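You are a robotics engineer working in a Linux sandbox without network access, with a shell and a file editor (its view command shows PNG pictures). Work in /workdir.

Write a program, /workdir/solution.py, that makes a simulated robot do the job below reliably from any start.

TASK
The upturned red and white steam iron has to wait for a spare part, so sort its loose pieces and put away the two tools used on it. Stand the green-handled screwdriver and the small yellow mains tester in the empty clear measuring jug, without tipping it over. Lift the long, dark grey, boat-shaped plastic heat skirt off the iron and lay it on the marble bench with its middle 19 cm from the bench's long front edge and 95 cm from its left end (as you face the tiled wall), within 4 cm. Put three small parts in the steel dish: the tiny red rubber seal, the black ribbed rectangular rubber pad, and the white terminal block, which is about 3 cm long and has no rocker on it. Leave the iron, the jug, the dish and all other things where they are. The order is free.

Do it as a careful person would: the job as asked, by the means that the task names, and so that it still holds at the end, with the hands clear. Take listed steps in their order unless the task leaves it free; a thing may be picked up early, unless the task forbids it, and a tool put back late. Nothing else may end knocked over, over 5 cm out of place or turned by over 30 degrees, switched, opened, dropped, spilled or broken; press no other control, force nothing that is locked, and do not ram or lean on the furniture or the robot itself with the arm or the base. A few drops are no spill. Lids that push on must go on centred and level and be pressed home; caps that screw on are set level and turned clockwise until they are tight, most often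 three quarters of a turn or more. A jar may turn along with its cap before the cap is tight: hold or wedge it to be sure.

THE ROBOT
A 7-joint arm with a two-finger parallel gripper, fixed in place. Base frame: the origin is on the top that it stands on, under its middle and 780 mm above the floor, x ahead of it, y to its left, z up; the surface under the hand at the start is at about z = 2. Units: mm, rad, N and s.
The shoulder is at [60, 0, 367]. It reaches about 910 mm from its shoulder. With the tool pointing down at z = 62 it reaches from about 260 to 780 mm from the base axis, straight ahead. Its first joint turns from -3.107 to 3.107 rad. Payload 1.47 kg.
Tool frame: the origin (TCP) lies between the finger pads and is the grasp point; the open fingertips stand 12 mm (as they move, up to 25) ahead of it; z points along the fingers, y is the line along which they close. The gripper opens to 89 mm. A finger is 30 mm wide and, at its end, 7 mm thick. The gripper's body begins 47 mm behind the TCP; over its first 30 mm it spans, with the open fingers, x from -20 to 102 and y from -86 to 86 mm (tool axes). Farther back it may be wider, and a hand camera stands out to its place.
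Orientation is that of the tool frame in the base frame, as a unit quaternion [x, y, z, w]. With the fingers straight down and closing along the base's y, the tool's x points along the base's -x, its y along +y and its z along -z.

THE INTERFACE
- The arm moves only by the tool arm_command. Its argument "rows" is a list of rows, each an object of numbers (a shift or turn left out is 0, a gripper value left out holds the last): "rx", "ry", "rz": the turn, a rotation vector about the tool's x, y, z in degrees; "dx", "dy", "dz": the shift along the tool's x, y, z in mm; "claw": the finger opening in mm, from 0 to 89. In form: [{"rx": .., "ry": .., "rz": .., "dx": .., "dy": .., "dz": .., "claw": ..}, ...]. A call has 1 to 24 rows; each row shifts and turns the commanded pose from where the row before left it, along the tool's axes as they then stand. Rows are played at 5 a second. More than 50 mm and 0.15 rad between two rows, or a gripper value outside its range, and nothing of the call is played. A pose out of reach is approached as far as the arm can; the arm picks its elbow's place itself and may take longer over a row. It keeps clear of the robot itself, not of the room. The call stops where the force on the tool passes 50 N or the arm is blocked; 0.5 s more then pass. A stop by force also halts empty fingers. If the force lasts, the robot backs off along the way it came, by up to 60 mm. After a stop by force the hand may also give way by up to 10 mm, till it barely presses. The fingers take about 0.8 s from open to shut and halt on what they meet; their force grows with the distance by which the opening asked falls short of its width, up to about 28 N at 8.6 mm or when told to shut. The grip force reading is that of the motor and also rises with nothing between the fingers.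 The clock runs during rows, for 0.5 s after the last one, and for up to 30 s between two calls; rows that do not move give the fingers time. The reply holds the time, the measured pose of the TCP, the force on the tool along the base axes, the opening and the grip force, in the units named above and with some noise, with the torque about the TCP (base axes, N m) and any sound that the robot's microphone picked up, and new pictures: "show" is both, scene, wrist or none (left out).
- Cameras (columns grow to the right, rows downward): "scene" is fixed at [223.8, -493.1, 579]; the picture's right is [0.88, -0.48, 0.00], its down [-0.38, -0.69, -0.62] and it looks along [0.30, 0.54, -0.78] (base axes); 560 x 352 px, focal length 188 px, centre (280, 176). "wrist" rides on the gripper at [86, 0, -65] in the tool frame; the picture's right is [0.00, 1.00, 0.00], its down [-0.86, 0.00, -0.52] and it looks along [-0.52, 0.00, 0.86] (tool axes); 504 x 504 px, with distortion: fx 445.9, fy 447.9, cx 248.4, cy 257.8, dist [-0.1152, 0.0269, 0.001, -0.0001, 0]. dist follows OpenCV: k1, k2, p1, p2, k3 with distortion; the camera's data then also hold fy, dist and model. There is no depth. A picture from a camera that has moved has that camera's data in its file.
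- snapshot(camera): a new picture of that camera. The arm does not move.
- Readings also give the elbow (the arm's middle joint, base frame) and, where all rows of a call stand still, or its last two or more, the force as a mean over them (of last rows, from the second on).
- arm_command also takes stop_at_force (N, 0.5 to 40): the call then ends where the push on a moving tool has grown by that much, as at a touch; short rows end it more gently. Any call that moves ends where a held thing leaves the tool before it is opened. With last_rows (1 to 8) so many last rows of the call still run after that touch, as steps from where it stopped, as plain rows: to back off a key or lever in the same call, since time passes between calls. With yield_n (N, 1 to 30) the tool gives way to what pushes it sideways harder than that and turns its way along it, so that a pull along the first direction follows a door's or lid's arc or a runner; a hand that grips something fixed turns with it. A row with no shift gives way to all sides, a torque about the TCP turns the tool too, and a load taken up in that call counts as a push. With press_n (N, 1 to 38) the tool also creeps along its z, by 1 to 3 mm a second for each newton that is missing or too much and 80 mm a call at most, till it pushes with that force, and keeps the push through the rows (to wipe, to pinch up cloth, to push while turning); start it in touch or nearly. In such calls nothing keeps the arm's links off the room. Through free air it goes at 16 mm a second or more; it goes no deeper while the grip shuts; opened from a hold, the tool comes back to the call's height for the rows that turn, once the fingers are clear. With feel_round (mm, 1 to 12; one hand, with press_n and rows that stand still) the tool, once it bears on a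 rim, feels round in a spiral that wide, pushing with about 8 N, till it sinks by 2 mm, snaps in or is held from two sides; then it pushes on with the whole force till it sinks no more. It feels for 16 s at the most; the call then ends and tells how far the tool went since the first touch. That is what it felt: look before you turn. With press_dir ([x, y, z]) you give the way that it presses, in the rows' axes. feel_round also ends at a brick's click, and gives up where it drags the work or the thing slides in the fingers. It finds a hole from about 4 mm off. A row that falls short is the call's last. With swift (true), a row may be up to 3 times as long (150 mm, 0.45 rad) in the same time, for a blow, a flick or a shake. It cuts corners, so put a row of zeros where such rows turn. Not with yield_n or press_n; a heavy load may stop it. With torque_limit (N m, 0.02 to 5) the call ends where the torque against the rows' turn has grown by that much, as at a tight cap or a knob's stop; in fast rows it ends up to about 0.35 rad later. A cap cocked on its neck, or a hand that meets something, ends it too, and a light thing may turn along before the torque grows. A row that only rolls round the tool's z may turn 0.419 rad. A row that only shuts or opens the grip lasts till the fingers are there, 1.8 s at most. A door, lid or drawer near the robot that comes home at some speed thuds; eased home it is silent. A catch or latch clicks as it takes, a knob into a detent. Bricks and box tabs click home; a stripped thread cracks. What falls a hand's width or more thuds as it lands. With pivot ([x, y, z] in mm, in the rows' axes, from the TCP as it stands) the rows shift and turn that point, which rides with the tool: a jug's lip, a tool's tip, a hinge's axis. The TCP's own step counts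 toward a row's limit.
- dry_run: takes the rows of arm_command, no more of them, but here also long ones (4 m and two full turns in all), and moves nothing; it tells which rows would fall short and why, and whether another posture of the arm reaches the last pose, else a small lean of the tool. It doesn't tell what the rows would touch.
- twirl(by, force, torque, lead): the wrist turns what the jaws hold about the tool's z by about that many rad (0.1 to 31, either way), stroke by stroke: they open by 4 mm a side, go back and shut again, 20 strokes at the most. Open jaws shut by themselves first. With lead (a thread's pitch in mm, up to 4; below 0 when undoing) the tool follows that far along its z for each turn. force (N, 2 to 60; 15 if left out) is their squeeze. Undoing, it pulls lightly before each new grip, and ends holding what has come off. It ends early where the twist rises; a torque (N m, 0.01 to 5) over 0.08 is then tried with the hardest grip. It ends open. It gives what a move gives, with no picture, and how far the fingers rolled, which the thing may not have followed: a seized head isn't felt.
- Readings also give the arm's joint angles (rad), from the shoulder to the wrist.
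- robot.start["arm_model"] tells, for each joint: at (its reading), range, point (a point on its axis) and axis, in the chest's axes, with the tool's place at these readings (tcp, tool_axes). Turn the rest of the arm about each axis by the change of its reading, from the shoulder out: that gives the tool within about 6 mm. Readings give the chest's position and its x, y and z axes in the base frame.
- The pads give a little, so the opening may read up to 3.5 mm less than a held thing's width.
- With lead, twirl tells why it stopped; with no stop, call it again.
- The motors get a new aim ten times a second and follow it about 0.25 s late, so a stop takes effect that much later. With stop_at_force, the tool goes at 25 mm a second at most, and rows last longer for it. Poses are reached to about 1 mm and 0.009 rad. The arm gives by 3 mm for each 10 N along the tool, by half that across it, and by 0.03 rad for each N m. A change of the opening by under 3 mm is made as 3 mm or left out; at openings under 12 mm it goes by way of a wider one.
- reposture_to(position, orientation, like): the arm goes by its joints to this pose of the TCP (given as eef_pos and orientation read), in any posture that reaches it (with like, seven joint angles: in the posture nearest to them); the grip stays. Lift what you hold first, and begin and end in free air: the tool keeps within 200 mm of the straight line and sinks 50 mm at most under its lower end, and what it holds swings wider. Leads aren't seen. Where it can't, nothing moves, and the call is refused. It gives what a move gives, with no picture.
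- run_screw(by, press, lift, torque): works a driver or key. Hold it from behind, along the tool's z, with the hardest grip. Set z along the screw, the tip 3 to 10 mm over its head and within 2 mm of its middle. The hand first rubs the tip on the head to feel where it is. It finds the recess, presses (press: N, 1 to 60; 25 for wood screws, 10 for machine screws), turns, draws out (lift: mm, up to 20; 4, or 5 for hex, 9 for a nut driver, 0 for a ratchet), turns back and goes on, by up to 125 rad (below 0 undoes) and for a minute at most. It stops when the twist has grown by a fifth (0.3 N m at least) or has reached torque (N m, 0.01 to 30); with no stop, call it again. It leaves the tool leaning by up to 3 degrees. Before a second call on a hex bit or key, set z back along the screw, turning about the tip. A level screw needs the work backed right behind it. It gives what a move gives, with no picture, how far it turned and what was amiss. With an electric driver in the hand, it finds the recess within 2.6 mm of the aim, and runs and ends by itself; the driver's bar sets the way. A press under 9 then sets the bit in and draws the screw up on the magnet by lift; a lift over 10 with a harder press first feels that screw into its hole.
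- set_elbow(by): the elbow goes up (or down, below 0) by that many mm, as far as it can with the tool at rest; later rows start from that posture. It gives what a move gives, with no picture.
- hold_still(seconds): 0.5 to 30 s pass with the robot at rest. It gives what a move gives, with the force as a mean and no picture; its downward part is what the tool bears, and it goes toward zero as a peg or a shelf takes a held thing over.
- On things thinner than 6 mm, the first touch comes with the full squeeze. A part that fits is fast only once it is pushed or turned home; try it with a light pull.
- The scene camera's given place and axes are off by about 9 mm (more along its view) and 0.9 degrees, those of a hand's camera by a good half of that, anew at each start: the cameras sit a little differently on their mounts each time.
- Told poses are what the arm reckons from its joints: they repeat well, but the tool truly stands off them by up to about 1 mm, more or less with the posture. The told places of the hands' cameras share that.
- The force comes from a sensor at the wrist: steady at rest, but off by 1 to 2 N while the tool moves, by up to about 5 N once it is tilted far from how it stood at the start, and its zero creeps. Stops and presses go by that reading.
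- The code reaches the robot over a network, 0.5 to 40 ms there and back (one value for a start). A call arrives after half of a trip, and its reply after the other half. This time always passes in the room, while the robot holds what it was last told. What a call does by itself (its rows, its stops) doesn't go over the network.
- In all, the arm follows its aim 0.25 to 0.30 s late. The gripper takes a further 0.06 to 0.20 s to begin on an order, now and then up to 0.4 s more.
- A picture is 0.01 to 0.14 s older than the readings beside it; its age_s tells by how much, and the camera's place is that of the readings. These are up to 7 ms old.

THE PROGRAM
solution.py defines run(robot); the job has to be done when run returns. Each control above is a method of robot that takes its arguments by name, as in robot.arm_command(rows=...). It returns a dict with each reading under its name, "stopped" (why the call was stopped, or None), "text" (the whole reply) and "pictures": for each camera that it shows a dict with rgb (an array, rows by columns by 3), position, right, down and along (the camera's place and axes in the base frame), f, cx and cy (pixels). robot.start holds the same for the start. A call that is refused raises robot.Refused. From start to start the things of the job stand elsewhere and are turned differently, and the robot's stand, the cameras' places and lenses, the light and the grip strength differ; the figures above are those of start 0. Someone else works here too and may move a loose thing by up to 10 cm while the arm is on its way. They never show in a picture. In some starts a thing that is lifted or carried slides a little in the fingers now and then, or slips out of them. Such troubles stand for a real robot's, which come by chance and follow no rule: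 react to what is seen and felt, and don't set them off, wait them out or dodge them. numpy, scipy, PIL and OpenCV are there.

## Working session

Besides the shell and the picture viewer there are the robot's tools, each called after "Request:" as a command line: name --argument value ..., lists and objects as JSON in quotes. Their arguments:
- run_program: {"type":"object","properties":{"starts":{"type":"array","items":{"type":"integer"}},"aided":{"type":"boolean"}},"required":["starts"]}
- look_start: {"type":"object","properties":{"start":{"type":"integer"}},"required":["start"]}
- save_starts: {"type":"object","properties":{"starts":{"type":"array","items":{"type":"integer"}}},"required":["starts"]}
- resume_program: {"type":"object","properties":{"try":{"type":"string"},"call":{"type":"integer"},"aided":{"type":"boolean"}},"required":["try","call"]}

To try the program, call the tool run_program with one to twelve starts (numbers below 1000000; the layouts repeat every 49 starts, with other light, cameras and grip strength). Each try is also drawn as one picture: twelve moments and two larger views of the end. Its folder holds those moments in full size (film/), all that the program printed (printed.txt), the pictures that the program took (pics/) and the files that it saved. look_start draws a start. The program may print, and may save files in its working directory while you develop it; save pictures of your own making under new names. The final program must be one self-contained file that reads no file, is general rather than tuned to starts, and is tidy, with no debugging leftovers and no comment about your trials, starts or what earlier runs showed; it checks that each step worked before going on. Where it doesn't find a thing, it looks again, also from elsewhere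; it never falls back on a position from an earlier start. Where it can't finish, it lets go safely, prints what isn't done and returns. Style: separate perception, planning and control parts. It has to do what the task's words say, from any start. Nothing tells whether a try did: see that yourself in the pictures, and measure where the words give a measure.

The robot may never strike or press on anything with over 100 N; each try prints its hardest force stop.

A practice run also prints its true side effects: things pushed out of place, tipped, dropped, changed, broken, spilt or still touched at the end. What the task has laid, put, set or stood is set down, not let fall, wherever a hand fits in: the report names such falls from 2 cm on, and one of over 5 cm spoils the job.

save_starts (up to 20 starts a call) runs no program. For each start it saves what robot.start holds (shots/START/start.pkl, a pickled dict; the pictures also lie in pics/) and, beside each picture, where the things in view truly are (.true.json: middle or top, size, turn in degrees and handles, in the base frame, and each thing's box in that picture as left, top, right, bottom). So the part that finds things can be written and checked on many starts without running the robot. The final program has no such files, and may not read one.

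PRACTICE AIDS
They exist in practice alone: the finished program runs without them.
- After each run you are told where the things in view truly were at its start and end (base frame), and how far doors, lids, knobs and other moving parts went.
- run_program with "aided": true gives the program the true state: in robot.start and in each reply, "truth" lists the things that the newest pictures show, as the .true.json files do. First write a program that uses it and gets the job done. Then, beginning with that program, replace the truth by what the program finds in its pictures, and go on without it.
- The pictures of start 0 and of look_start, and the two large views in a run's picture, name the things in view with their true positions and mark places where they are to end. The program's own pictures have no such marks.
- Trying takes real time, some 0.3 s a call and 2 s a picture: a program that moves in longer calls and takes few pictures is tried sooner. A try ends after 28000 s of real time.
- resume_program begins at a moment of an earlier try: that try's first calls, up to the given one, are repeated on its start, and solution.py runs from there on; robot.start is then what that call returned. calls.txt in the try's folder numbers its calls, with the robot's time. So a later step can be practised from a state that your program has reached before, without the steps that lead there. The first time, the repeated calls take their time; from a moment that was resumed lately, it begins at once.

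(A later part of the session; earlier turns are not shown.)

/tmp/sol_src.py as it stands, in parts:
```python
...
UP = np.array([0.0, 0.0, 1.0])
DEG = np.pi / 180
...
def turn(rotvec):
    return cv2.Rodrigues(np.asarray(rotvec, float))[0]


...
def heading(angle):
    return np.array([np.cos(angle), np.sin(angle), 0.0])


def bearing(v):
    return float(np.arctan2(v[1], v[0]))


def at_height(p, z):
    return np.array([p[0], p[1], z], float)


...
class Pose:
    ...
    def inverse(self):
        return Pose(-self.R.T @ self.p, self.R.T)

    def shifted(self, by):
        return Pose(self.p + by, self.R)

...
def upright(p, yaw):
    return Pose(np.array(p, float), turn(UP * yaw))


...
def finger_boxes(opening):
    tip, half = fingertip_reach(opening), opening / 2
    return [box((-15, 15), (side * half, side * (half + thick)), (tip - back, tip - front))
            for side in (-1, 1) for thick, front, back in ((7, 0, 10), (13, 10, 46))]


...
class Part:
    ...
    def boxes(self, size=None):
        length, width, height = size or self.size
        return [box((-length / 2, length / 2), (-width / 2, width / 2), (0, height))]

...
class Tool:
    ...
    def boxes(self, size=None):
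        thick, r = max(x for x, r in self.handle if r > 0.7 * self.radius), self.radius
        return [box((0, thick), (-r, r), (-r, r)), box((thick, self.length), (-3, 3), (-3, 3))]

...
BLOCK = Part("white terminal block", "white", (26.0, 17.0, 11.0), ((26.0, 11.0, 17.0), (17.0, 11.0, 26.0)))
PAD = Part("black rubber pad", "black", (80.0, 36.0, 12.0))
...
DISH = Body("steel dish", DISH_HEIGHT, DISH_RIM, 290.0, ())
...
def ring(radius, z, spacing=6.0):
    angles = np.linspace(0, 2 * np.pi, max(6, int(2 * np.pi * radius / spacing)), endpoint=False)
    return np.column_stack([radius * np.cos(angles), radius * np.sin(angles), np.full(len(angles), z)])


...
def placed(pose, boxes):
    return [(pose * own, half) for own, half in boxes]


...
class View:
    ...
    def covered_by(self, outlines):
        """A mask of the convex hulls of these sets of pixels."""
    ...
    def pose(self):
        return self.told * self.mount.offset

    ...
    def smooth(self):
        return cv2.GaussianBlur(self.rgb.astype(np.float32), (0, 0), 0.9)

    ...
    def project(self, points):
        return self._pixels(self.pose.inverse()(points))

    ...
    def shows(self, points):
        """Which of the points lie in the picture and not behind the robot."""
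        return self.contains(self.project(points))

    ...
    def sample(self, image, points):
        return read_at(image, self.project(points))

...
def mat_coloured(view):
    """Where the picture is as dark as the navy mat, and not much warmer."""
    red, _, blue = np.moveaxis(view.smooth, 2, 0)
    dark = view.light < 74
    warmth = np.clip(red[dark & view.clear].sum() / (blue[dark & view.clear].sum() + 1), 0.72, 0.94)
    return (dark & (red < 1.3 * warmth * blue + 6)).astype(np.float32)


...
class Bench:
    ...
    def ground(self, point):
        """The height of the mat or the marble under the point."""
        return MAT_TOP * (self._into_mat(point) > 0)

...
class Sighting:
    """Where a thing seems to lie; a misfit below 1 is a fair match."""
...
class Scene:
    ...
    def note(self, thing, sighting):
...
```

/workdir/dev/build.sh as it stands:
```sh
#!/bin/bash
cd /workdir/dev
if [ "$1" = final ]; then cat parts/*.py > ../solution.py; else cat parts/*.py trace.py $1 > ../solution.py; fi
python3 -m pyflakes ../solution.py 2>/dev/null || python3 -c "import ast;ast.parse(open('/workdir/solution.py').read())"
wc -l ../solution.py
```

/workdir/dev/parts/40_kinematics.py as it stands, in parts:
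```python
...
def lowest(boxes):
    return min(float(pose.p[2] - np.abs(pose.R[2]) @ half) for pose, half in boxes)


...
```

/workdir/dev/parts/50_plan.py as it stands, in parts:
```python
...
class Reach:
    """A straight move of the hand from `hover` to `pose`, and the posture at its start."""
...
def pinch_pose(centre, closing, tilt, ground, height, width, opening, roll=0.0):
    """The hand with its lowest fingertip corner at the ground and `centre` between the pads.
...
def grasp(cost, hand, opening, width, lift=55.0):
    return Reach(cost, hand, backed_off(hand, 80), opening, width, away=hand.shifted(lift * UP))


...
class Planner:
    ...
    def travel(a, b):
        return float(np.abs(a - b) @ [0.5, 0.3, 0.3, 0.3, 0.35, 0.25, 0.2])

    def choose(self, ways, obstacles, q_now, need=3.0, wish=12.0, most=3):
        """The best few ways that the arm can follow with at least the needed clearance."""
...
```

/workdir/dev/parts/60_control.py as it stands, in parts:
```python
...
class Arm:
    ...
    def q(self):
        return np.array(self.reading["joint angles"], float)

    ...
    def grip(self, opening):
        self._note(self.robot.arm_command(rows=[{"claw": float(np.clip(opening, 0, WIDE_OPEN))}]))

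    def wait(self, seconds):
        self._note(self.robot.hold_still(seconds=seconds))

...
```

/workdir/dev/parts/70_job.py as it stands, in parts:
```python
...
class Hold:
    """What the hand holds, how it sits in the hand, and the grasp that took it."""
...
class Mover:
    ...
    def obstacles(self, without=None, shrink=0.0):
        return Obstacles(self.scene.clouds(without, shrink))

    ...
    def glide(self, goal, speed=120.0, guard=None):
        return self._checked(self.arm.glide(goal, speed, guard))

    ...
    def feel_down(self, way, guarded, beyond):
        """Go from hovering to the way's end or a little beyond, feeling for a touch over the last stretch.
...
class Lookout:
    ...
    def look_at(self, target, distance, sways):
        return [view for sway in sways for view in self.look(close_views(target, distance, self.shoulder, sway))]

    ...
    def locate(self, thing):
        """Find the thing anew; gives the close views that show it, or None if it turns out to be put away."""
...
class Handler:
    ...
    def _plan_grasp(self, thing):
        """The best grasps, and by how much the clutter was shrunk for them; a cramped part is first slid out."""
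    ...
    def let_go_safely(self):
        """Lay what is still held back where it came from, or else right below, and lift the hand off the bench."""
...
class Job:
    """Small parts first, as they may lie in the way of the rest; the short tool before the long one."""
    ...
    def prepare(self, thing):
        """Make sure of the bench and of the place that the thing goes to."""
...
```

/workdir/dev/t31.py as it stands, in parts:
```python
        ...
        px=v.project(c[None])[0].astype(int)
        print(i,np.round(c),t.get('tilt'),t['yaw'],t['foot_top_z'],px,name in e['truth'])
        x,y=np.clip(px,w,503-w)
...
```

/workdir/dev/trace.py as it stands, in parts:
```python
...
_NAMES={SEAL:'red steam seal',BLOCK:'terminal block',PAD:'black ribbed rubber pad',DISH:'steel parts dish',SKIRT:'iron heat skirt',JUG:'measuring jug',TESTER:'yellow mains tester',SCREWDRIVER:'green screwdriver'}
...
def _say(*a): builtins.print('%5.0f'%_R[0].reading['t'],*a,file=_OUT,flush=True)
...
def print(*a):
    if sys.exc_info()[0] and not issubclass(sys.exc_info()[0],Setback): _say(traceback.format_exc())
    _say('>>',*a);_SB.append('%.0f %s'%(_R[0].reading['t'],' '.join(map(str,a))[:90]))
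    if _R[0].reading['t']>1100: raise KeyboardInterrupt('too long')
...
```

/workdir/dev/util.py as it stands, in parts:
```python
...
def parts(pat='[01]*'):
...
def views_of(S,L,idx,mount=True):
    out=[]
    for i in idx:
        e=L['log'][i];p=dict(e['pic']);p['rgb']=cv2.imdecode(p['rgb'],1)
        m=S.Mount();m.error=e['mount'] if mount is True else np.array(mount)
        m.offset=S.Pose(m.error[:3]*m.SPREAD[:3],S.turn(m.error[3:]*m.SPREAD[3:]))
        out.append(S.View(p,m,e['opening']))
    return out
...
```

View /workdir/view/a.png

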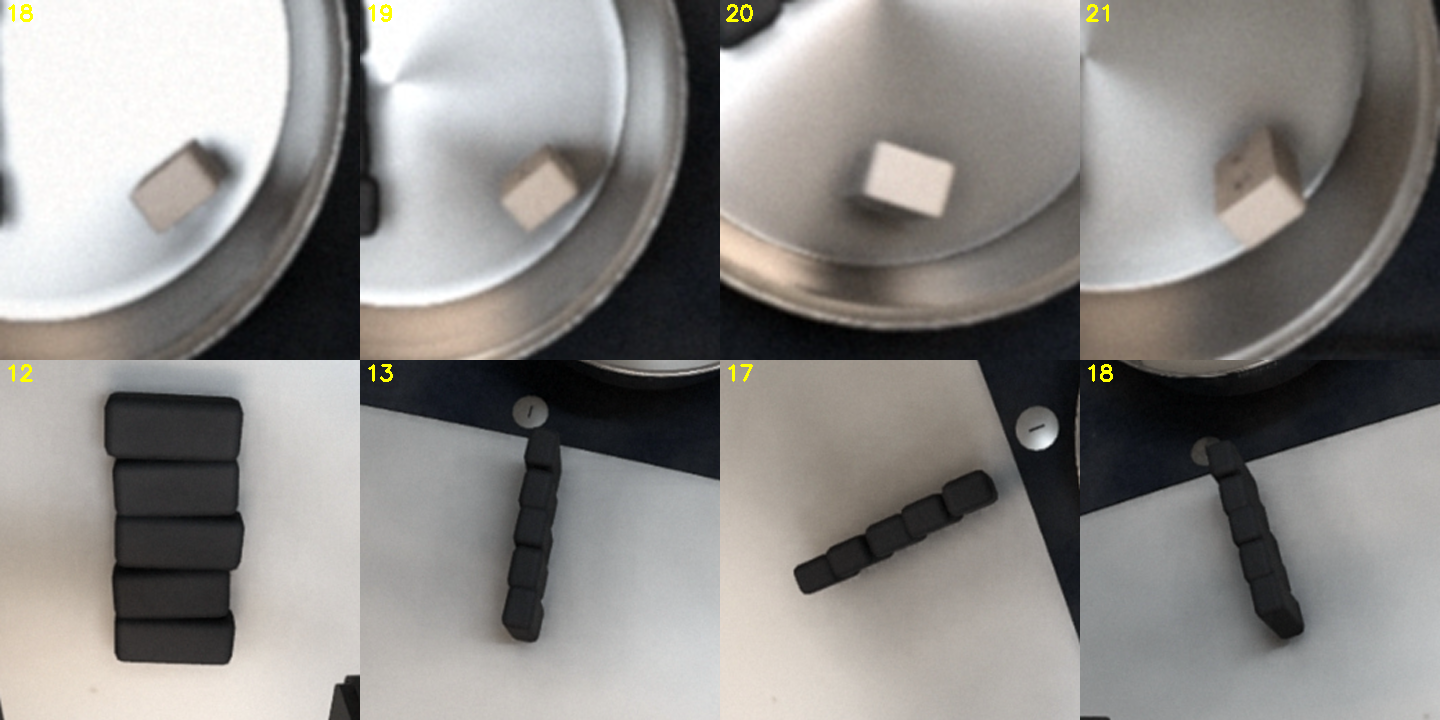

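```bash
cd /workdir/dev; cat ../runs/0{1[89],2,3}*/trace.txt 2>/dev/null | grep '>>' | sed 's/^ *[0-9]* >> //; s/[0-9]\+/N/g' | cut -c1-70 | sort | uniq -c | sort -rn | head -40; cat parts/20_bench.py; sed -n 1,125p parts/10_camera.py
```

```text
     55 All is put away.
     20 there is no clear way to take the black rubber pad
     20 the heat skirt slipped from the fingers
     11 the fingers did not close on the black rubber pad, but to N mm
     10 there is no clear way to take the heat skirt
     10 the white terminal block was not found
     10 the heat skirt was not found
      9 the steel dish was not found
      9 the fingers met something over the red rubber seal
      9 the fingers met something over the heat skirt
      8 the white terminal block has shifted
      8 the fingers met something over the white terminal block
      6 there is no clear way to go
      6 the fingers met something over the black rubber pad
      6 the black rubber pad was not found
      5 the red rubber seal was not found
      4 the heat skirt is no longer where it was
      3 Not done: the heat skirt is not seen in its place.
      3 Not done: the black rubber pad is not seen in its place.
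      2 the yellow mains tester slipped from the fingers
      2 the green screwdriver has shifted
      2 the fingers met something over the green screwdriver
      2 the black rubber pad slipped from the fingers
      1 there is no clear way to take the white terminal block
      1 the white terminal block slipped from the fingers
      1 the red rubber seal slipped from the fingers
      1 the red rubber seal is not seen in its place
      1 the red rubber seal is no longer where it was
      1 the green screwdriver slipped from the fingers
      1 the fingers did not close on the red rubber seal, but to N mm
      1 the fingers did not close on the red rubber seal
      1 the fingers did not close on the heat skirt, but to N mm
      1 the arm was stopped on its way (the held thing left the tool; the comm
      1 Not done: the red rubber seal is not seen in its place.
# ======================================================================================
# Perception: the bench, the mat and the clutter on it
# ======================================================================================

def mat_coloured(view):
    """Where the picture is as dark as the navy mat, and not much warmer."""
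    red, _, blue = np.moveaxis(view.smooth, 2, 0)
    dark = view.light < 74
    warmth = np.clip(red[dark & view.clear].sum() / (blue[dark & view.clear].sum() + 1), 0.72, 0.94)
    return (dark & (red < 1.3 * warmth * blue + 6)).astype(np.float32)


def marble_borders(view, beyond):
    """Points of the bench's plane where the marble ends at the "floor" or the "mat", and the ways into the marble."""
    blue = cv2.GaussianBlur(view.smooth[..., 2], (0, 0), 1.5)
    edges = (cv2.Canny(blue.astype(np.uint8), 10, 22, L2gradient=True) > 0) & view.inner
    rows, cols = np.nonzero(edges)
    pixels = np.column_stack([cols, rows])[::2].astype(float)
    if len(pixels) < 10:
        return np.empty((0, 3)), np.empty((0, 3))
    slope = unit(np.column_stack([read_at(g, pixels) for g in np.gradient(blue)[::-1]]) + 1e-9)
    points = view.on_plane(pixels, 0)
    inward = np.cross(unit(view.on_plane(pixels + slope[:, ::-1] * [1, -1], 0) - points), UP)
    inward *= np.sign(((view.on_plane(pixels + slope, 0) - points) * inward).sum(1))[:, None]

    def across(image, *steps):
        return np.array([view.sample(image, points + step * inward) for step in steps])

    inner, outer = across(blue, 9, 18, 32), across(blue, -9, -18, -32)
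    plain = (inner.min(0) > np.maximum(70, 0.82 * inner.max(0))) & (
        np.abs(np.median(across(blue, 45, 58, 70), 0) - inner.mean(0)) < 0.15 * inner.mean(0))
    if beyond == "mat":
        ends = (across(mat_coloured(view), -9, -18, -32).min(0) > 0.5) & (outer.max(0) < 0.6 * inner.min(0))
    else:
        ends = (inner.min(0) > 1.05 * outer.max(0)) & (np.median(outer, 0) > 0.33 * inner.mean(0))
    good = (plain & ends & view.shows(points + 18 * inward) & view.shows(points - 18 * inward)
            & (np.linalg.norm(points - view.pose.p, axis=1) < 1200))
    return points[good], inward[good]


def longest_border(points, inward):
    """A frame on the straight border with the most points, with its y into the marble. Or None."""
    best, most = None, 40
    for seed in range(0, len(points), max(1, len(points) // 150)):
        centre, normal = points[seed], inward[seed]
        for slack in (16, 10, 7):
            near = (np.abs((points - centre) @ normal) < slack) & (inward @ normal > 0.98)
            if near.sum() < 20:
                break
            centre = points[near].mean(0)
            across = np.cross(np.linalg.svd(points[near] - centre, full_matrices=False)[2][0], UP)
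            normal = across * np.sign(across @ normal)
        else:
            if near.sum() > most and np.ptp(points[near] @ np.cross(normal, UP)) > 300:
                best, most = upright(normal * (centre @ normal), bearing(normal) - np.pi / 2), near.sum()
    return best


def find_front_edge(views):
    """A frame on the bench's front edge (x to the right, y toward the wall) and the width of bare marble. Or None.

    The mat lies squared with the bench, so the edge is the border that faces the mat's across the marble.
    """
    def borders(beyond):
        return [np.vstack(column) for column in zip(*(marble_borders(view, beyond) for view in views))]

    mat = longest_border(*borders("mat")) if views else None
    if mat is None:
        return None
    points, inward = borders("floor")
    facing = (inward @ mat.R[:, 1] < -0.97) & (mat.inverse()(points)[:, 1] > 100)
    edge = longest_border(points[facing], inward[facing])
    if edge is None or edge.R[:, 1] @ mat.R[:, 1] > -np.cos(2.5 * DEG):
        return None
    return edge, float(edge.inverse()(mat([-500, 0, 0]))[1])


def find_left_end(view, edge):
    """How far along the front edge's frame the marble begins, or None if the view doesn't show its corner."""
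    points, inward = marble_borders(view, "floor")
    points, inward = edge.inverse()(points), inward @ edge.R
    front = points[(inward[:, 1] > 0.95) & (np.abs(points[:, 1]) < 25), 0]
    end = points[(inward[:, 0] > 0.95) & (points[:, 1] > 0) & (points[:, 1] < 260)]
    if len(end) < 12 or len(front) < 12:
        return None
    support = np.abs(end[:, :1] - end[:, 0]) < 7
    line = end[support[support.sum(1).argmax()]]
    x = float(np.median(line[:, 0]))
    meets_front = line[:, 1].min() < 70 and np.sum(front < x - 30) < 6 and np.sum((front > x) & (front < x + 150)) > 5
    return x if len(line) >= 12 and meets_front else None


def find_mat_start(edge, bare, views):
    """How far along the front edge's frame the mat begins."""
    chart = Chart(edge, (-200, bare + 10), (700, bare + 220), 4.0)
    ground = chart.at(MAT_TOP)
    seen = sum(view.shows(ground) for view in views).sum(0)
    dark = sum(view.sample(mat_coloured(view), ground) * view.shows(ground) for view in views).sum(0)
    return chart.low[0] + chart.step * ndimage.binary_opening(dark > 0.6 * seen + 3, iterations=3).argmax()


class Bench:
    """The bench's front edge and left corner, the dark mat, and what stands out from the mat."""

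    LEVELS = (14.0, 20.0, 26.0, 32.0, 38.0)
    BARE_DEPTH, UNCHARTED_HEIGHT = 560.0, 300.0     # beside the mat, the hand keeps high from this depth on

    def __init__(self, edge, bare, views):
        self.edge, self.corner = edge, None
        self.mat_corner = np.array([find_mat_start(edge, bare, views), bare])
        self.chart = Chart(edge, self.mat_corner + (28, 16), (1100, 960), 4.0)
        self.seen = np.zeros((len(self.LEVELS),) + self.chart.shape, np.float32)
        self.open = np.zeros_like(self.seen)
        left = self.mat_corner[0] - 40
        self.limits = edge(box_points([box((-300, 1000), (WORK_DEPTH, WORK_DEPTH), (0, 800)),
                                       box((left - 350, left), (self.BARE_DEPTH + 40, WORK_DEPTH),
                                           (0, self.UNCHARTED_HEIGHT))], 30))
        for view in views:
            self.add(view)

    def add(self, view):
        """Count where the view sees through to the mat; older views count for a little less."""
        dark = mat_coloured(view)
        for level, seen, free in zip(self.LEVELS, self.seen, self.open):
            pixels = view.project(self.chart.at(level))
            shown = view.contains(pixels)
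            seen[shown] = 0.97 * seen[shown] + 1
            free[shown] = 0.97 * free[shown] + read_at(dark, pixels)[shown]

    def _into_mat(self, point):
        return float((self.edge.inverse()(point)[:2] - self.mat_corner).min())

    def ground(self, point):
        """The height of the mat or the marble under the point."""
        return MAT_TOP * (self._into_mat(point) > 0)

    def on_marble(self, point):
        return -15 < self.edge.inverse()(point)[1] < self.BARE_DEPTH and self._into_mat(point) < 16

    def clutter(self, shrink=0.0):
        """Points round whatever hides the mat from every side: low at its outline, higher farther in."""
        solid = ndimage.binary_fill_holes(((self.seen > 0) & (self.open < 0.18 * self.seen)).any(0))
        labels, _ = ndimage.label(solid, np.ones((3, 3)))
        solid &= np.bincount(labels.ravel())[labels] * self.chart.step ** 2 > 4000
        depth = ndimage.distance_transform_edt(solid) * self.chart.step - shrink
        solid &= depth > 0
        top = self.chart.ground + np.clip(18 + 0.6 * depth, 48, 125)[..., None] * UP
        outline = solid & (depth < 1.5 * self.chart.step)
        return np.vstack([top[::2, ::2][solid[::2, ::2]]] + [self.chart.at(z)[outline] for z in (12, 24, 36, 48)])


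# ======================================================================================
# Perception: cameras
# ======================================================================================

OUT_OF_VIEW = -1e4


class Mount:
    """How the hand camera truly sits, found from features matched between its pictures."""

    SPREAD = np.array([4.0] * 3 + [0.007] * 3)

    def __init__(self):
        self.error = np.zeros(6)
        self.offset = Pose(np.zeros(3), np.eye(3))
        self.seen = []
        self.matches = []
        self.sift = cv2.SIFT_create(900, contrastThreshold=0.02)

    def learn(self, view):
        grey = cv2.cvtColor(view.rgb, cv2.COLOR_RGB2GRAY)
        keys, words = self.sift.detectAndCompute(grey, view.inner.astype(np.uint8))
        if len(keys) < 20:
            return
        rays = view.own_rays([k.pt for k in keys])
        known = len(self.matches)
        for other, other_rays, other_words in self.seen:
            if np.linalg.norm(view.told.p - other.p) < 30:
                continue
            pairs = [(a.queryIdx, a.trainIdx)
                     for a, b in cv2.BFMatcher().knnMatch(words, other_words, k=2)
                     if a.distance < 0.75 * b.distance]
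            if len(pairs) >= 8:
                i, j = np.array(pairs).T
                step = view.told.inverse() * other
                miss = self._ray_miss(self.offset, step.p, step.R, rays[i], other_rays[j])
                good = np.flatnonzero(np.abs(miss) < 0.027)[:80]
                if len(good) >= 8:
                    self.matches += [(step.p, step.R, rays[i[k]], other_rays[j[k]], 8 / (8 + len(good))) for k in good]
        self.seen.append((view.told, rays, words))
        if len(self.matches) > known:
            self._solve(view.K[0, 0])

    @staticmethod
    def _ray_miss(offset, shift, rotation, first, second):
        """By what angle matched rays fail to meet, where the told camera has moved so between them."""
        u, v = first @ offset.R.T, (rotation @ (second @ offset.R.T)[..., None])[..., 0]
        base = unit(shift + rotation @ offset.p - offset.p)
        bu, bv = np.cross(base, u), np.cross(base, v)
        return (bu * v).sum(1) / np.sqrt((bu ** 2 + bv ** 2).sum(1))

    def _solve(self, focal):
        *matches, weight = (np.array(column) for column in zip(*self.matches))

        def offset(x):
            return Pose(x[:3] * self.SPREAD[:3], turn(x[3:] * self.SPREAD[3:]))

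        def residuals(x, scale):
            miss = focal * self._ray_miss(offset(x), *matches) / scale
            return np.concatenate([x, 2 * scale * np.sign(miss) * np.sqrt(weight * np.log1p(miss ** 2))])

        for scale in (4.0, 1.0):
            self.error = optimize.least_squares(residuals, self.error, args=(scale,), max_nfev=15).x
        self.offset = offset(self.error)


class View:
    """One picture of the hand camera, with its camera model."""

    def __init__(self, picture, mount, opening):
        self.rgb = np.ascontiguousarray(picture["rgb"])
        axes = np.column_stack([picture["right"], picture["down"], picture["along"]])
        self.told = Pose(np.array(picture["position"], float), Rotation.from_matrix(axes).as_matrix())
        self.K = np.array([[picture["f"], 0, picture["cx"]],
                           [0, picture.get("fy", picture["f"]), picture["cy"]], [0, 0, 1.0]])
        self.dist = np.array(picture.get("dist", np.zeros(5)), float)
        self.mount = mount
        self.edge_fields = {}
        self.clear = ~self._robot_mask(opening)

    def _robot_mask(self, opening):
        """Where the fingers and the robot's stand hide the bench."""
        tip = fingertip_reach(opening) + 4
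        fingers = [[(x, side * (opening / 2 + y), z) for x in (-20, 20)
                    for y, z in ((-5, tip), (12, tip), (19, tip - 14), (-5, -25), (45, -25))] for side in (-1, 1)]
        outlines = [self._pixels(HAND_CAMERA.inverse()(finger), limit=np.inf) for finger in fingers]
        return self.covered_by(outlines + [self.project(BASE_PLATE), self.project(COLUMN)])

    def covered_by(self, outlines):
        """A mask of the convex hulls of these sets of pixels."""
        mask = np.zeros(self.rgb.shape[:2], np.uint8)
        for pixels in outlines:
            pixels = pixels[pixels[:, 0] > OUT_OF_VIEW]
            if len(pixels) > 2:
                cv2.fillConvexPoly(mask, cv2.convexHull(pixels.round().astype(np.int32)), 1)
        return mask > 0

    @property
    def pose(self):
        return self.told * self.mount.offset

    @cached_property
    def smooth(self):
        return cv2.GaussianBlur(self.rgb.astype(np.float32), (0, 0), 0.9)

    @cached_property
    def light(self):
        return self.smooth.mean(2)

    @cached_property
    def inner(self):
        """The clear part of the picture, less a small border."""
        return ndimage.binary_erosion(self.clear, iterations=3)

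    def _pixels(self, local, limit=1.2):
        depth = np.maximum(local[..., 2], 1e-3)
        x, y = local[..., 0] / depth, local[..., 1] / depth
        r2 = x * x + y * y
        k1, k2, p1, p2, _ = self.dist
        near = np.minimum(r2, 1.2)
        bend = 1 + near * (k1 + near * k2)
        u = self.K[0, 0] * (x * bend + 2 * p1 * x * y + p2 * (r2 + 2 * x * x)) + self.K[0, 2]
        v = self.K[1, 1] * (y * bend + 2 * p2 * x * y + p1 * (r2 + 2 * y * y)) + self.K[1, 2]
        lost = (local[..., 2] < 1) | (r2 > limit)
        return np.where(lost[..., None], OUT_OF_VIEW, np.stack([u, v], -1))
```

```bash
cd /workdir/dev; export OMP_NUM_THREADS=1 OPENBLAS_NUM_THREADS=1; rm -f ../view/*; cat > t32.py <<'E'
import sys,glob,os; from util import *
S=parts('[0123]*')
rows=[]
for d in sorted(glob.glob('/workdir/runs/03[123]_*')+glob.glob('/workdir/runs/024_*')):
  if not os.path.exists(d+'/log.pkl'): continue
  run=os.path.basename(d);L=log(run);n=0
  for i,e in enumerate(L['log']):
    t=e['truth'].get('black ribbed rubber pad')
    if not t or e['held'] or i<8: continue
    c=np.array(t['centre'],float);v=views_of(S,L,[i])[0]
    if np.linalg.norm(v.pose.p-c)>340 or not v.shows(c) or c[2]>10: continue
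    P=S.upright(c,t['yaw']*S.DEG)([(x,y,6) for x in np.linspace(-34,34,20) for y in (-10,0,10)])
    pad=np.median(np.array([v.sample(v.smooth[...,k],P) for k in range(3)]),1)
    m=(S.mat_coloured(v)>0)&v.clear&~v.covered_by([v.project(c+S.ring(55,0))])
    if m.sum()<3000: continue
    mat=np.median(v.smooth[m],0)
    print(run,i,np.round(pad),np.round(mat),'r/b %.2f %.2f'%(pad[0]/pad[2],mat[0]/mat[2]),'sd mat r/b %.3f'%np.std((v.smooth[m][:,0]+4)/(v.smooth[m][:,2]+4)));break
E
python t32.py
```

```text
024_start150 11 [53. 53. 55.] [37. 40. 47.] r/b 0.98 0.80 sd mat r/b 0.059
024_start151 11 [56. 54. 53.] [36. 39. 44.] r/b 1.05 0.82 sd mat r/b 0.074
024_start154 12 [33. 34. 34.] [24. 27. 33.] r/b 0.98 0.73 sd mat r/b 0.060
024_start159 8 [58. 56. 58.] [36. 38. 45.] r/b 1.00 0.80 sd mat r/b 0.094
024_start160 11 [37. 38. 41.] [23. 26. 32.] r/b 0.89 0.72 sd mat r/b 0.102
024_start173 11 [50. 51. 54.] [33. 35. 42.] r/b 0.92 0.79 sd mat r/b 0.067
024_start195 11 [67. 63. 64.] [42. 42. 49.] r/b 1.04 0.85 sd mat r/b 0.073
031_start215 13 [47. 47. 49.] [33. 35. 42.] r/b 0.96 0.78 sd mat r/b 0.085
031_start216 11 [50. 51. 53.] [38. 40. 48.] r/b 0.95 0.80 sd mat r/b 0.054
031_start221 11 [46. 48. 52.] [31. 35. 43.] r/b 0.88 0.72 sd mat r/b 0.091
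031_start223 13 [58. 58. 60.] [37. 39. 47.] r/b 0.95 0.79 sd mat r/b 0.062
031_start224 13 [47. 50. 54.] [36. 39. 46.] r/b 0.88 0.79 sd mat r/b 0.101
031_start227 13 [61. 64. 67.] [40. 44. 54.] r/b 0.92 0.74 sd mat r/b 0.061
031_start230 13 [49. 50. 53.] [32. 35. 41.] r/b 0.92 0.77 sd mat r/b 0.056
032_start321 13 [58. 60. 65.] [35. 39. 47.] r/b 0.89 0.75 sd mat r/b 0.049
032_start334 13 [59. 62. 67.] [39. 43. 53.] r/b 0.87 0.72 sd mat r/b 0.049
032_start335 8 [50. 49. 48.] [29. 32. 35.] r/b 1.04 0.82 sd mat r/b 0.121
032_start336 11 [54. 55. 60.] [28. 31. 40.] r/b 0.89 0.70 sd mat r/b 0.094
032_start337 8 [45. 41. 40.] [28. 29. 31.] r/b 1.13 0.92 sd mat r/b 0.127
032_start338 11 [49. 47. 50.] [34. 35. 42.] r/b 0.99 0.80 sd mat r/b 0.094
033_start312 11 [37. 40. 44.] [25. 29. 36.] r/b 0.86 0.69 sd mat r/b 0.085
033_start316 13 [63. 65. 71.] [44. 47. 59.] r/b 0.90 0.75 sd mat r/b 0.056
033_start324 11 [54. 56. 58.] [35. 37. 44.] r/b 0.93 0.79 sd mat r/b 0.081
033_start327 12 [47. 48. 51.] [45. 44. 42.] r/b 0.93 1.07 sd mat r/b 0.068
033_start330 8 [45. 45. 45.] [28. 31. 38.] r/b 1.01 0.74 sd mat r/b 0.111
033_start342 11 [63. 59. 60.] [38. 38. 43.] r/b 1.05 0.87 sd mat r/b 0.080
```

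```bash
cd /workdir/dev; cat e12.py; cat > e13.py <<'E'

# ---- experiment: topple parts onto several grounds and photograph them
_rng=np.random.default_rng(1)
def _true(job,part):
    t=_T[_NAMES[part]];lo,hi=t['foot_top_z'];c=np.array(t['centre'],float)
    sizes=[part.size]+([(26.,11.,17.),(17.,11.,26.)] if part is BLOCK else [(80.,12.,36.)])
    size=min(sizes,key=lambda s:abs(s[2]-(hi-lo)))
    return c,lo,size
def _relocate(job,part,pose,size,about,zone):
    sc,mv,pl,arm=job.scene,job.mover,job.mover.planner,job.mover.arm
    sc.note(part,Sighting(pose,0.1,size));ob=mv.obstacles(part)
    k=0 if about=='x' else 1
    if about is None: k=1
    span=size[k];op=min(89,span+22);ways=[]
    for s,t in itertools.product((1,-1),(0.1,) if about is None else (-45,45,-40,40)):
        w=grasp(abs(abs(t)-45)/5,pinch_pose(pose.p,s*pose.R[:,k],t*DEG,pose.p[2],0.85*size[2],span,op),op,span);ways.append(w)
    ch=pl.choose(ways,ob,arm.q,1.0)
    if not ch: _say('cannot take',part.name,about);return None
    w=mv.travel(ch,mv.obstacles());arm.grip(op);mv.feel_down(w,48,0);arm.grip(0)
    width=arm.opening;held=arm.pose.inverse()*pose
    mv.hold=Hold(part,held,size,width,w);sc.places.pop(part);mv.glide(w.away,70.)
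    new=list(size)
    if about is not None: new[1-k],new[2]=size[2],size[1-k]
    b=sc.bench;ways=[];goals={}
    for n in range(300):
        yaw=_rng.uniform(0,6.28)
        y={'marble':_rng.uniform(70,190),'edge':b.mat_corner[1]+_rng.uniform(-15,15),'mat':b.mat_corner[1]+_rng.uniform(55,160)}.get(zone,0)
        p=b.edge([_rng.uniform(380,760),y,0]);p[2]=b.ground(p)
        if zone=='dish': p=sc.places[DISH].pose.p+_rng.uniform(0,40)*heading(_rng.uniform(0,6.28))+14*UP
        for sg in (0,) if about is None else (1,-1):
            R=turn(UP*yaw)@turn(np.eye(3)[k]*sg*np.pi/2)
            g=Pose(p+(new[2]/2+1)*UP-R@(size[2]/2*UP),R);hand=g*held.inverse()
            if hand.R[2,2]>-0.6: continue
            hand=hand.shifted(UP*max(0,p[2]+1-lowest(placed(hand,finger_boxes(width)))+(9 if zone=='dish' else 0)))
            ways.append(Reach(_rng.uniform(0,1),hand,hand.shifted(60*UP),min(89,width+14),width,mv.hold.load));goals[id(hand)]=upright(p,yaw)
    ob=mv.obstacles();ch=pl.choose(ways,ob,arm.q,6.0 if zone=='dish' else 12.0)
    w=mv.travel(ch,ob);mv.feel_down(w,30,0);mv.hold=None;arm.grip(w.opening);arm.wait(.6);mv.glide(w.hover,60.)
    g=goals[id(w.pose)];new=tuple(new)
    if new[0]<new[1]: new=(new[1],new[0],new[2]);g=g*upright((0,0,0),np.pi/2)
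    sc.note(part,Sighting(g,0.1,new))
    _CTX.append(('data',part.name,zone,new))
    for d,sw,off in ((270,8,30),(270,-20,0),(270,20,50),(240,-18,10),(480,12,40)):
        job.lookout.look_at(g.p+off*heading(_rng.uniform(0,6.28)),d,(sw,))
    _CTX.pop()
    c,lo,tsize=_true(job,part);_say('put',part.name,zone,new,'true',c,tsize,'yaw',_T[_NAMES[part]]['yaw'],bearing(g.R[:,0])/DEG)
    if tsize!=new: return None
    return Pose(at_height(c,lo),g.R),new
def _experiment(job):
    global _rng
    _rng=np.random.default_rng(int(job.mover.arm.q.sum()*1e4)%100000+int(time.time()))
    job.prepare(PAD)
    for part,steps in ((PAD,((None,'mat'),(None,'edge'),('x','marble'),(None,'edge'),(None,'mat'),(None,'dish'))),
                       (BLOCK,((None,'marble'),('x','marble'),('x','marble'),('y','marble'),(None,'edge'),(_rng.choice(['x','y',None]),'dish')))):
        job.lookout.locate(part);s=job.scene.places[part];state=s.pose,s.size
        for about,zone in steps:
            try: state=_relocate(job,part,*state,about,zone)
            except Exception as e:
                _say(traceback.format_exc());job.handler.let_go_safely();state=None
            if state is None: break
Job.run=_experiment
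E
./build.sh e13.py
```

```text
# ---- test only: open the fingers for a moment part of the way through the skirt's carry
_D={}
_swing0=Arm.swing
def _swing_drop(self,K,q):
    h=_J[0].mover.hold
    if h and h.thing is SKIRT and not _D.get('done'):
        if 'left' not in _D:
            _D['left']=20+(int(abs(self.robot.start['pictures']['scene']['rgb'].astype(int).sum()))%1000)/1000*430;builtins.print('drop at',_D['left'])
        qs=np.linspace(self.q,q,200);P=K.forward(qs)[0];s=np.r_[0,np.cumsum(np.linalg.norm(np.diff(P,axis=0),axis=1))]
        if s[-1]>_D['left']:
            _D['done']=1
            n=int(max(s[-1]/45,K.pose(qs[0]).angle_to(K.pose(q))/0.13))+1
            idx=np.linspace(0,199,n+1).astype(int)[1:];poses=[K.pose(qs[i]) for i in idx];rows=[];k=0
            for i,last,pose in zip(idx,[self.pose]+poses,poses):
                st=last.inverse()*pose
                r=dict(zip(("dx","dy","dz","rx","ry","rz"),map(float,[*st.p,*rotvec_of(st.R)/DEG])))
                if s[i]>_D['left']: k+=1;r['claw']=16.
                rows.append(r)
                if k==3: break
            self._note(self.robot.arm_command(rows=rows[:24]));self.wait(0.7);self.grip(0)
            return 'left'
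        _D['left']-=s[-1]
    return _swing0(self,K,q)
Arm.swing=_swing_drop
Job.THINGS=(PAD,SKIRT)
2345 ../solution.py
```

Request:
run_program --starts '[401,404,408]' --aided true

```text
start 401: the program ran to its end; ended at 54 s after 46 calls; force stops 0; side effects: none; picture: runs/034_start401/film.png
truly, at the start (base frame, mm): green screwdriver middle [363.0, 90.0, 17.0], turned 45.0 degrees; measuring jug middle [579.0, -331.0, 75.0], turned -45.0 degrees; yellow mains tester middle [463.0, -209.0, 9.0], turned -45.0 degrees; iron heat skirt middle [648.0, 175.0, 161.0], turned 102.0 degrees; bench front strip top [323.0, -313.0, 0.0], turned -45.0 degrees; red steam seal middle [480.0, -109.0, 6.0], turned 75.0 degrees; steel parts dish middle [382.0, -56.0, 23.0], turned -45.0 degrees; black ribbed rubber pad middle [528.0, -420.0, 6.0], turned 138.0 degrees; terminal block middle [594.0, -79.0, 8.0], turned 120.0 degrees; iron soleplate middle [599.0, -15.0, 35.0], turned -168.0 degrees; iron heel cover middle [555.0, 70.0, 34.0], turned -67.0 degrees; steel terminal screw middle [679.0, -18.0, 43.0], turned to 0.0 degrees (shut 0.0, open 1080.0); brass terminal screw middle [671.0, 21.0, 43.0], turned to 360.0 degrees (shut 0.0, open 1080.0)
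truly, at the end (base frame, mm): green screwdriver middle [363.0, 90.0, 17.0], turned 45.0 degrees; measuring jug middle [579.0, -331.0, 75.0], turned -45.0 degrees; yellow mains tester middle [463.0, -209.0, 9.0], turned -45.0 degrees; iron heat skirt middle [648.0, 175.0, 161.0], turned 102.0 degrees; bench front strip top [323.0, -313.0, 0.0], turned -45.0 degrees; red steam seal middle [480.0, -109.0, 6.0], turned 75.0 degrees; steel parts dish middle [382.0, -56.0, 23.0], turned -45.0 degrees; black ribbed rubber pad middle [528.0, -420.0, 6.0], turned 138.0 degrees; terminal block middle [594.0, -79.0, 8.0], turned 120.0 degrees; iron soleplate middle [599.0, -15.0, 35.0], turned -168.0 degrees; steel terminal screw middle [679.0, -18.0, 43.0], turned to 0.0 degrees (shut 0.0, open 1080.0); brass terminal screw middle [671.0, 21.0, 43.0], turned to 360.0 degrees (shut 0.0, open 1080.0); iron heel cover middle [555.0, 70.0, 34.0], turned -67.0 degrees; small screw middle [780.0, -106.0, 29.0], turned -95.0 degrees; long red screwdriver middle [723.0, -39.0, 36.0], turned -42.0 degrees; steam iron housing middle [684.0, 166.0, 87.0], turned 111.0 degrees
truly, parts that move: steel terminal screw turns from 0 (shut) to 1080 (open) degrees: 0 at the start, 0 to 0 on the way, 0 at the end; brass terminal screw turns from 0 (shut) to 1080 (open) degrees: 360 at the start, 360 to 360 on the way, 360 at the end; bit case lid turns from 0 (shut) to 165 (open) degrees: -0 at the start, -0 to -0 on the way, -0 at the end; large fibre router back antenna turns from 18 (shut) to 95 (open) degrees: 17.7 at the start, 17.7 to 17.7 on the way, 17.7 at the end; round modem antenna turns from 85 (shut) to 95 (open) degrees: 85.1 at the start, 85.1 to 85.1 on the way, 85.1 at the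 end; skirt's neutral contact slides from 0 (shut) to 2 (open) mm: -0 at the start, -0 to -0 on the way, -0 at the end; skirt's live contact slides from 0 (shut) to 2 (open) mm: -0 at the start, -0 to -0 on the way, -0 at the end; top right small parts cabinet drawer slides from 0 (shut) to 125 (open) mm: 0 at the start, 0 to 0 on the way, 0 at the end
 cpu 10

start 404: the program ran to its end; ended at 152 s after 124 calls; force stops 0; side effects: none; picture: runs/034_start404/film.png
truly, at the start (base frame, mm): green screwdriver middle [443.0, 70.0, 17.0], turned 90.0 degrees; measuring jug middle [893.0, -75.0, 75.0], turned 0.0 degrees; yellow mains tester middle [725.0, -71.0, 9.0], turned 0.0 degrees; iron heat skirt middle [584.0, 332.0, 161.0], turned 147.0 degrees; bench front strip top [700.0, -243.0, 0.0], turned 0.0 degrees; red steam seal middle [705.0, 83.0, 6.0], turned -111.0 degrees; steel parts dish middle [560.0, -20.0, 23.0], turned 0.0 degrees; black ribbed rubber pad middle [568.0, -180.0, 6.0], turned 129.0 degrees; terminal block middle [595.0, 85.0, 8.0], turned -169.0 degrees; large fibre router back antenna middle [420.0, 424.0, 90.0], turned to 17.7 degrees (shut 18.0, open 95.0); round modem antenna middle [485.0, 554.0, 143.0], turned to 85.1 degrees (shut 85.0, open 95.0); top right small parts cabinet drawer middle [9.0, 514.0, 439.0], slid to 0.0 (shut 0.0, open 125.0); bottom right small parts cabinet drawer middle [9.0, 514.0, 353.0], slid to 0.0 (shut 0.0, open 125.0); skirt's neutral contact middle [649.0, 266.0, 153.0], slid to -0.0 (shut 0.0, open 2.0); large fibre router middle [254.0, 335.0, 51.0], turned 50.0 degrees; skirt's live contact middle [670.0, 300.0, 153.0], slid to -0.0 (shut 0.0, open 2.0)
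truly, at the end (base frame, mm): green screwdriver middle [443.0, 70.0, 17.0], turned 90.0 degrees; measuring jug middle [893.0, -75.0, 75.0], turned 0.0 degrees; yellow mains tester middle [725.0, -71.0, 9.0], turned 0.0 degrees; iron heat skirt middle [584.0, 332.0, 161.0], turned 147.0 degrees; bench front strip top [700.0, -243.0, 0.0], turned 0.0 degrees; red steam seal middle [705.0, 83.0, 6.0], turned -111.0 degrees; steel parts dish middle [560.0, -20.0, 23.0], turned 0.0 degrees; black ribbed rubber pad middle [470.0, -122.0, 8.0], turned -107.0 degrees; terminal block middle [595.0, 85.0, 8.0], turned -169.0 degrees; iron heel cover middle [593.0, 192.0, 34.0], turned -22.0 degrees; bit case lid middle [450.0, 229.0, 39.0], turned to -0.0 degrees (shut 0.0, open 165.0); screwdriver bit case middle [442.0, 226.0, 30.0], turned 27.0 degrees; iron soleplate middle [685.0, 163.0, 35.0], turned -123.0 degrees; brass terminal screw middle [710.0, 239.0, 43.0], turned to 360.0 degrees (shut 0.0, open 1080.0); steel terminal screw middle [743.0, 217.0, 43.0], turned to 0.0 degrees (shut 0.0, open 1080.0); steam iron housing middle [616.0, 351.0, 87.0], turned 156.0 degrees
truly, parts that move: large fibre router back antenna turns from 18 (shut) to 95 (open) degrees: 17.7 at the start, 17.7 to 17.7 on the way, 17.7 at the end; round modem antenna turns from 85 (shut) to 95 (open) degrees: 85.1 at the start, 85.1 to 85.1 on the way, 85.1 at the end; top right small parts cabinet drawer slides from 0 (shut) to 125 (open) mm: 0 at the start, 0 to 0 on the way, 0 at the end; bottom right small parts cabinet drawer slides from 0 (shut) to 125 (open) mm: 0 at the start, 0 to 0 on the way, 0 at the end; skirt's neutral contact slides from 0 (shut) to 2 (open) mm: -0 at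 the start, -0 to -0 on the way, -0 at the end; skirt's live contact slides from 0 (shut) to 2 (open) mm: -0 at the start, -0 to -0 on the way, -0 at the end; bit case lid turns from 0 (shut) to 165 (open) degrees: -0 at the start, -0 to -0 on the way, -0 at the end; steel terminal screw turns from 0 (shut) to 1080 (open) degrees: 0 at the start, 0 to 0 on the way, 0 at the end
 cpu 16

start 408: the program ran to its end; ended at 213 s after 164 calls; force stops 0; side effects: none; picture: runs/034_start408/film.png
truly, at the start (base frame, mm): green screwdriver middle [193.0, 320.0, 17.0], turned 90.0 degrees; measuring jug middle [643.0, 175.0, 75.0], turned 0.0 degrees; yellow mains tester middle [475.0, 179.0, 9.0], turned 0.0 degrees; iron heat skirt middle [334.0, 582.0, 161.0], turned 147.0 degrees; bench front strip top [450.0, 7.0, 0.0], turned 0.0 degrees; red steam seal middle [479.0, 291.0, 6.0], turned -52.0 degrees; steel parts dish middle [298.0, 199.0, 23.0], turned -83.0 degrees; black ribbed rubber pad middle [454.0, 49.0, 6.0], turned -113.0 degrees; terminal block middle [439.0, 293.0, 8.0], turned 67.0 degrees; skirt's neutral contact middle [399.0, 516.0, 153.0], slid to -0.0 (shut 0.0, open 2.0); iron soleplate middle [435.0, 413.0, 35.0], turned -123.0 degrees; iron heel cover middle [343.0, 442.0, 34.0], turned -22.0 degrees; steam iron housing middle [366.0, 601.0, 87.0], turned 156.0 degrees; brass terminal screw middle [460.0, 489.0, 43.0], turned to 360.0 degrees (shut 0.0, open 1080.0); steel terminal screw middle [493.0, 467.0, 43.0], turned to 0.0 degrees (shut 0.0, open 1080.0); bit case lid middle [200.0, 479.0, 39.0], turned to -0.0 degrees (shut 0.0, open 165.0)
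truly, at the end (base frame, mm): green screwdriver middle [193.0, 320.0, 17.0], turned 90.0 degrees; measuring jug middle [643.0, 175.0, 75.0], turned 0.0 degrees; yellow mains tester middle [475.0, 179.0, 9.0], turned 0.0 degrees; iron heat skirt middle [334.0, 582.0, 161.0], turned 147.0 degrees; bench front strip top [450.0, 7.0, 0.0], turned 0.0 degrees; steel parts dish middle [298.0, 199.0, 23.0], turned -83.0 degrees; black ribbed rubber pad middle [418.0, 134.0, 8.0], turned -42.0 degrees; terminal block middle [508.0, 64.0, 6.0], turned 52.0 degrees; black rag middle [725.0, 375.0, 19.0], its own corners [[560.0, 363.0, 5.0], [876.0, 286.0, 5.0], [874.0, 406.0, 5.0], [582.0, 479.0, 29.0]], 58% lying open; iron soleplate middle [435.0, 413.0, 35.0], turned -123.0 degrees
truly, parts that move: skirt's neutral contact slides from 0 (shut) to 2 (open) mm: -0 at the start, -0 to -0 on the way, -0 at the end; brass terminal screw turns from 0 (shut) to 1080 (open) degrees: 360 at the start, 360 to 360 on the way, 360 at the end; steel terminal screw turns from 0 (shut) to 1080 (open) degrees: 0 at the start, 0 to 0 on the way, 0 at the end; bit case lid turns from 0 (shut) to 165 (open) degrees: -0 at the start, -0 to -0 on the way, -0 at the end; skirt's live contact slides from 0 (shut) to 2 (open) mm: -0 at the start, -0 to -0 on the way, -0 at the end; large fibre router back antenna turns from 18 (shut) to 95 (open) degrees: 17.7 at the start, 17.7 to 17.7 on the way, 17.7 at the end; pliers handle turns from 0 (shut) to 32 (open) degrees: 0 at the start, 0 to 0 on the way, 0 at the end; fan motor shaft turns from 0 (shut) to 360 (open) degrees: -0 at the start, -0 to -0 on the way, -0 at the end
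 cpu 17
```

```bash
cd /workdir/dev; for s in 401 404 408; do grep -v 'leads\|down p' ../runs/034_start$s/trace.txt | cut -c1-150 | tail -14; done
```

```text
   34 survey done, mat (28 258) edge (-85 -84 0) -45.1 mount [-0.   0.4  0.5  0.3 -0.4  1.5] [6s]
   42 sight steel dish #10 x1: (381 -58 2) 0° m-0.02 ERR (-1 -2) 
   48 sight measuring jug #12 x2: (577 -331 2) -45° m0.35 ERR (-2 -0) 
   51 sight black #13 x1: (525 -420 0) -42° m0.63 ERR (-3 -0) 
   51 cannot take black rubber pad None
   54 sight white #14 x1: (593 -80 2) 119° m0.30 ERR (-1 -1) 
   54 cannot take white terminal block None
   54 cpu 10 mount [-0.2  0.4  0.7  0.3 -0.3  1.5]
  126 put black rubber pad edge (80.0, 36.0, 12.0) true [ 468. -121.    8.] (80.0, 36.0, 12.0) yaw -107.0 -107.45456930613237
  140 Traceback (most recent call last):
  File "solution.py", line 2341, in _experiment
    try: state=_relocate(job,part,*state,about,zone)
               ~~~~~~~~~^^^^^^^^^^^^^^^^^^^^^^^^^^^^
  File "solution.py", line 2322, in _relocate
    w=mv.travel(ch,ob);mv.feel_down(w,30,0);mv.hold=None;arm.grip(w.opening);arm.wait(.6);mv.glide(w.hover,60.)
  File "solution.py", line 1819, in travel
    raise NoWay("there is no clear way to go")
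<run_path>.NoWay: there is no clear way to go

  152 sight white #24 x1: (595 84 2) 9° m0.28 ERR (-0 -1) 
  152 cannot take white terminal block None
  152 cpu 16 mount [-0.2  0.8 -0.7 -0.   0.4  0. ]
  139 cannot take black rubber pad x
  142 sight white #22 x1: (441 295 2) 66° m0.13 ERR (2 2) 
  185 put white terminal block marble (26.0, 17.0, 11.0) true [509.  63.   6.] (26.0, 17.0, 11.0) yaw 53.0 52.210759184762146
  203 Traceback (most recent call last):
  File "solution.py", line 2341, in _experiment
    try: state=_relocate(job,part,*state,about,zone)
               ~~~~~~~~~^^^^^^^^^^^^^^^^^^^^^^^^^^^^
  File "solution.py", line 2322, in _relocate
    w=mv.travel(ch,ob);mv.feel_down(w,30,0);mv.hold=None;arm.grip(w.opening);arm.wait(.6);mv.glide(w.hover,60.)
  File "solution.py", line 1819, in travel
    raise NoWay("there is no clear way to go")
<run_path>.NoWay: there is no clear way to go

  213 cpu 17 mount [-0.8  0.5 -0.2  0.  -0.1  0.6]
```

```bash
cd /workdir/dev; python - <<'E'
s=open('e13.py').read()
i=s.index('def _relocate');j=s.index('def _experiment')
s=s[:i]+'''def _downs(job,held,size,width,about,zone,count):
    sc=job.scene;b=sc.bench;ways=[];k=0 if about=='x' else 1
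    new=list(size)
    if about is not None: new[1-k],new[2]=size[2],size[1-k]
    load=placed(held,PAD.boxes(size))
    for n in range(count):
        yaw=_rng.uniform(0,6.28)
        y={'marble':_rng.uniform(90,190),'edge':b.mat_corner[1]+_rng.uniform(-15,15),'mat':b.mat_corner[1]+_rng.uniform(45,160)}.get(zone,0)
        p=b.edge([_rng.uniform(380,700),y,0]);p[2]=b.ground(p)
        if zone=='dish': p=sc.places[DISH].pose.p+_rng.uniform(0,52-size[0]/2)*heading(_rng.uniform(0,6.28))+14*UP
        for sg in (0,) if about is None else (1,-1):
            R=turn(UP*yaw)@turn(np.eye(3)[k]*sg*np.pi/2)
            g=Pose(p+(new[2]/2+1)*UP-R@(size[2]/2*UP),R);hand=g*held.inverse()
            if hand.R[2,2]>-0.3: continue
            hand=hand.shifted(UP*max(0,p[2]+1-lowest(placed(hand,finger_boxes(width)))))
            ways.append(Reach(_rng.uniform(0,1),hand,hand.shifted(60*UP),min(89,width+14),width,load));_GO[id(hand)]=upright(p,yaw),tuple(new),hand
    return ways
_GO={}
def _relocate(job,part,pose,size,about,zone):
    sc,mv,pl,arm=job.scene,job.mover,job.mover.planner,job.mover.arm
    sc.note(part,Sighting(pose,0.1,size));ob=mv.obstacles(part)
    if about is None: ch,_=job.handler._plan_grasp(part);pose=sc.places[part].pose
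    else:
        k=0 if about=='x' else 1;span=size[k];op=min(89,span+22);ch=[]
        for s,t in itertools.product((1,-1),(-45,45,-35,35,-25,55,-55)):
            w=grasp(0,pinch_pose(pose.p,s*pose.R[:,k],t*DEG,pose.p[2],0.85*size[2],span,op),op,span)
            for w in pl.choose([w],ob,arm.q,1.0,most=1):
                if not ch and pl.choose(_downs(job,w.pose.inverse()*pose,size,span,about,zone,100),ob,w.q,3.0,most=1): ch.append(w)
    if not ch: _say('cannot take',part.name,about);return pose,size
    w=mv.travel(ch,mv.obstacles());arm.grip(w.opening);mv.feel_down(w,48,0);arm.grip(0)
    width=arm.opening;held=arm.pose.inverse()*pose
    mv.hold=Hold(part,held,size,width,w);sc.places.pop(part);mv.glide(w.away,70.)
    ob=mv.obstacles();ch=pl.choose(_downs(job,held,size,width,about,zone,500),ob,arm.q,3.0)
    w=mv.travel(ch,ob);mv.feel_down(w,30,0);mv.hold=None;arm.grip(w.opening);arm.wait(.6);mv.glide(w.hover,60.)
    g,new,_=_GO[id(w.pose)]
    if new[0]<new[1]: new=(new[1],new[0],new[2]);g=g*upright((0,0,0),np.pi/2)
    sc.note(part,Sighting(g,0.1,new))
    _CTX.append(('data',part.name,zone,new))
    for d,sw,off in ((270,8,30),(270,-20,0),(270,20,50),(240,-18,10),(480,12,40)):
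        job.lookout.look_at(g.p+off*heading(_rng.uniform(0,6.28)),d,(sw,))
    _CTX.pop()
    c,lo,tsize=_true(job,part);_say('put',part.name,zone,new,'true',c,tsize,'yaw',_T[_NAMES[part]]['yaw'],bearing(g.R[:,0])/DEG)
    return Pose(at_height(c,lo),g.R),tsize
'''+s[j:]
s=s.replace("((None,'mat'),(None,'edge'),('x','marble'),(None,'edge'),(None,'mat'),(None,'dish'))","((None,'mat'),(None,'marble'),('x','marble'),(None,'edge'),(None,'mat'),(None,'dish'))")
s=s.replace("(None,'edge'),(_rng.choice(['x','y',None]),'dish')","(_rng.choice(['x','y',None]),'marble'),(None,'edge'),(None,'dish')")
open('e13.py','w').write(s)
E
./build.sh e13.py
```

```text
2349 ../solution.py
```

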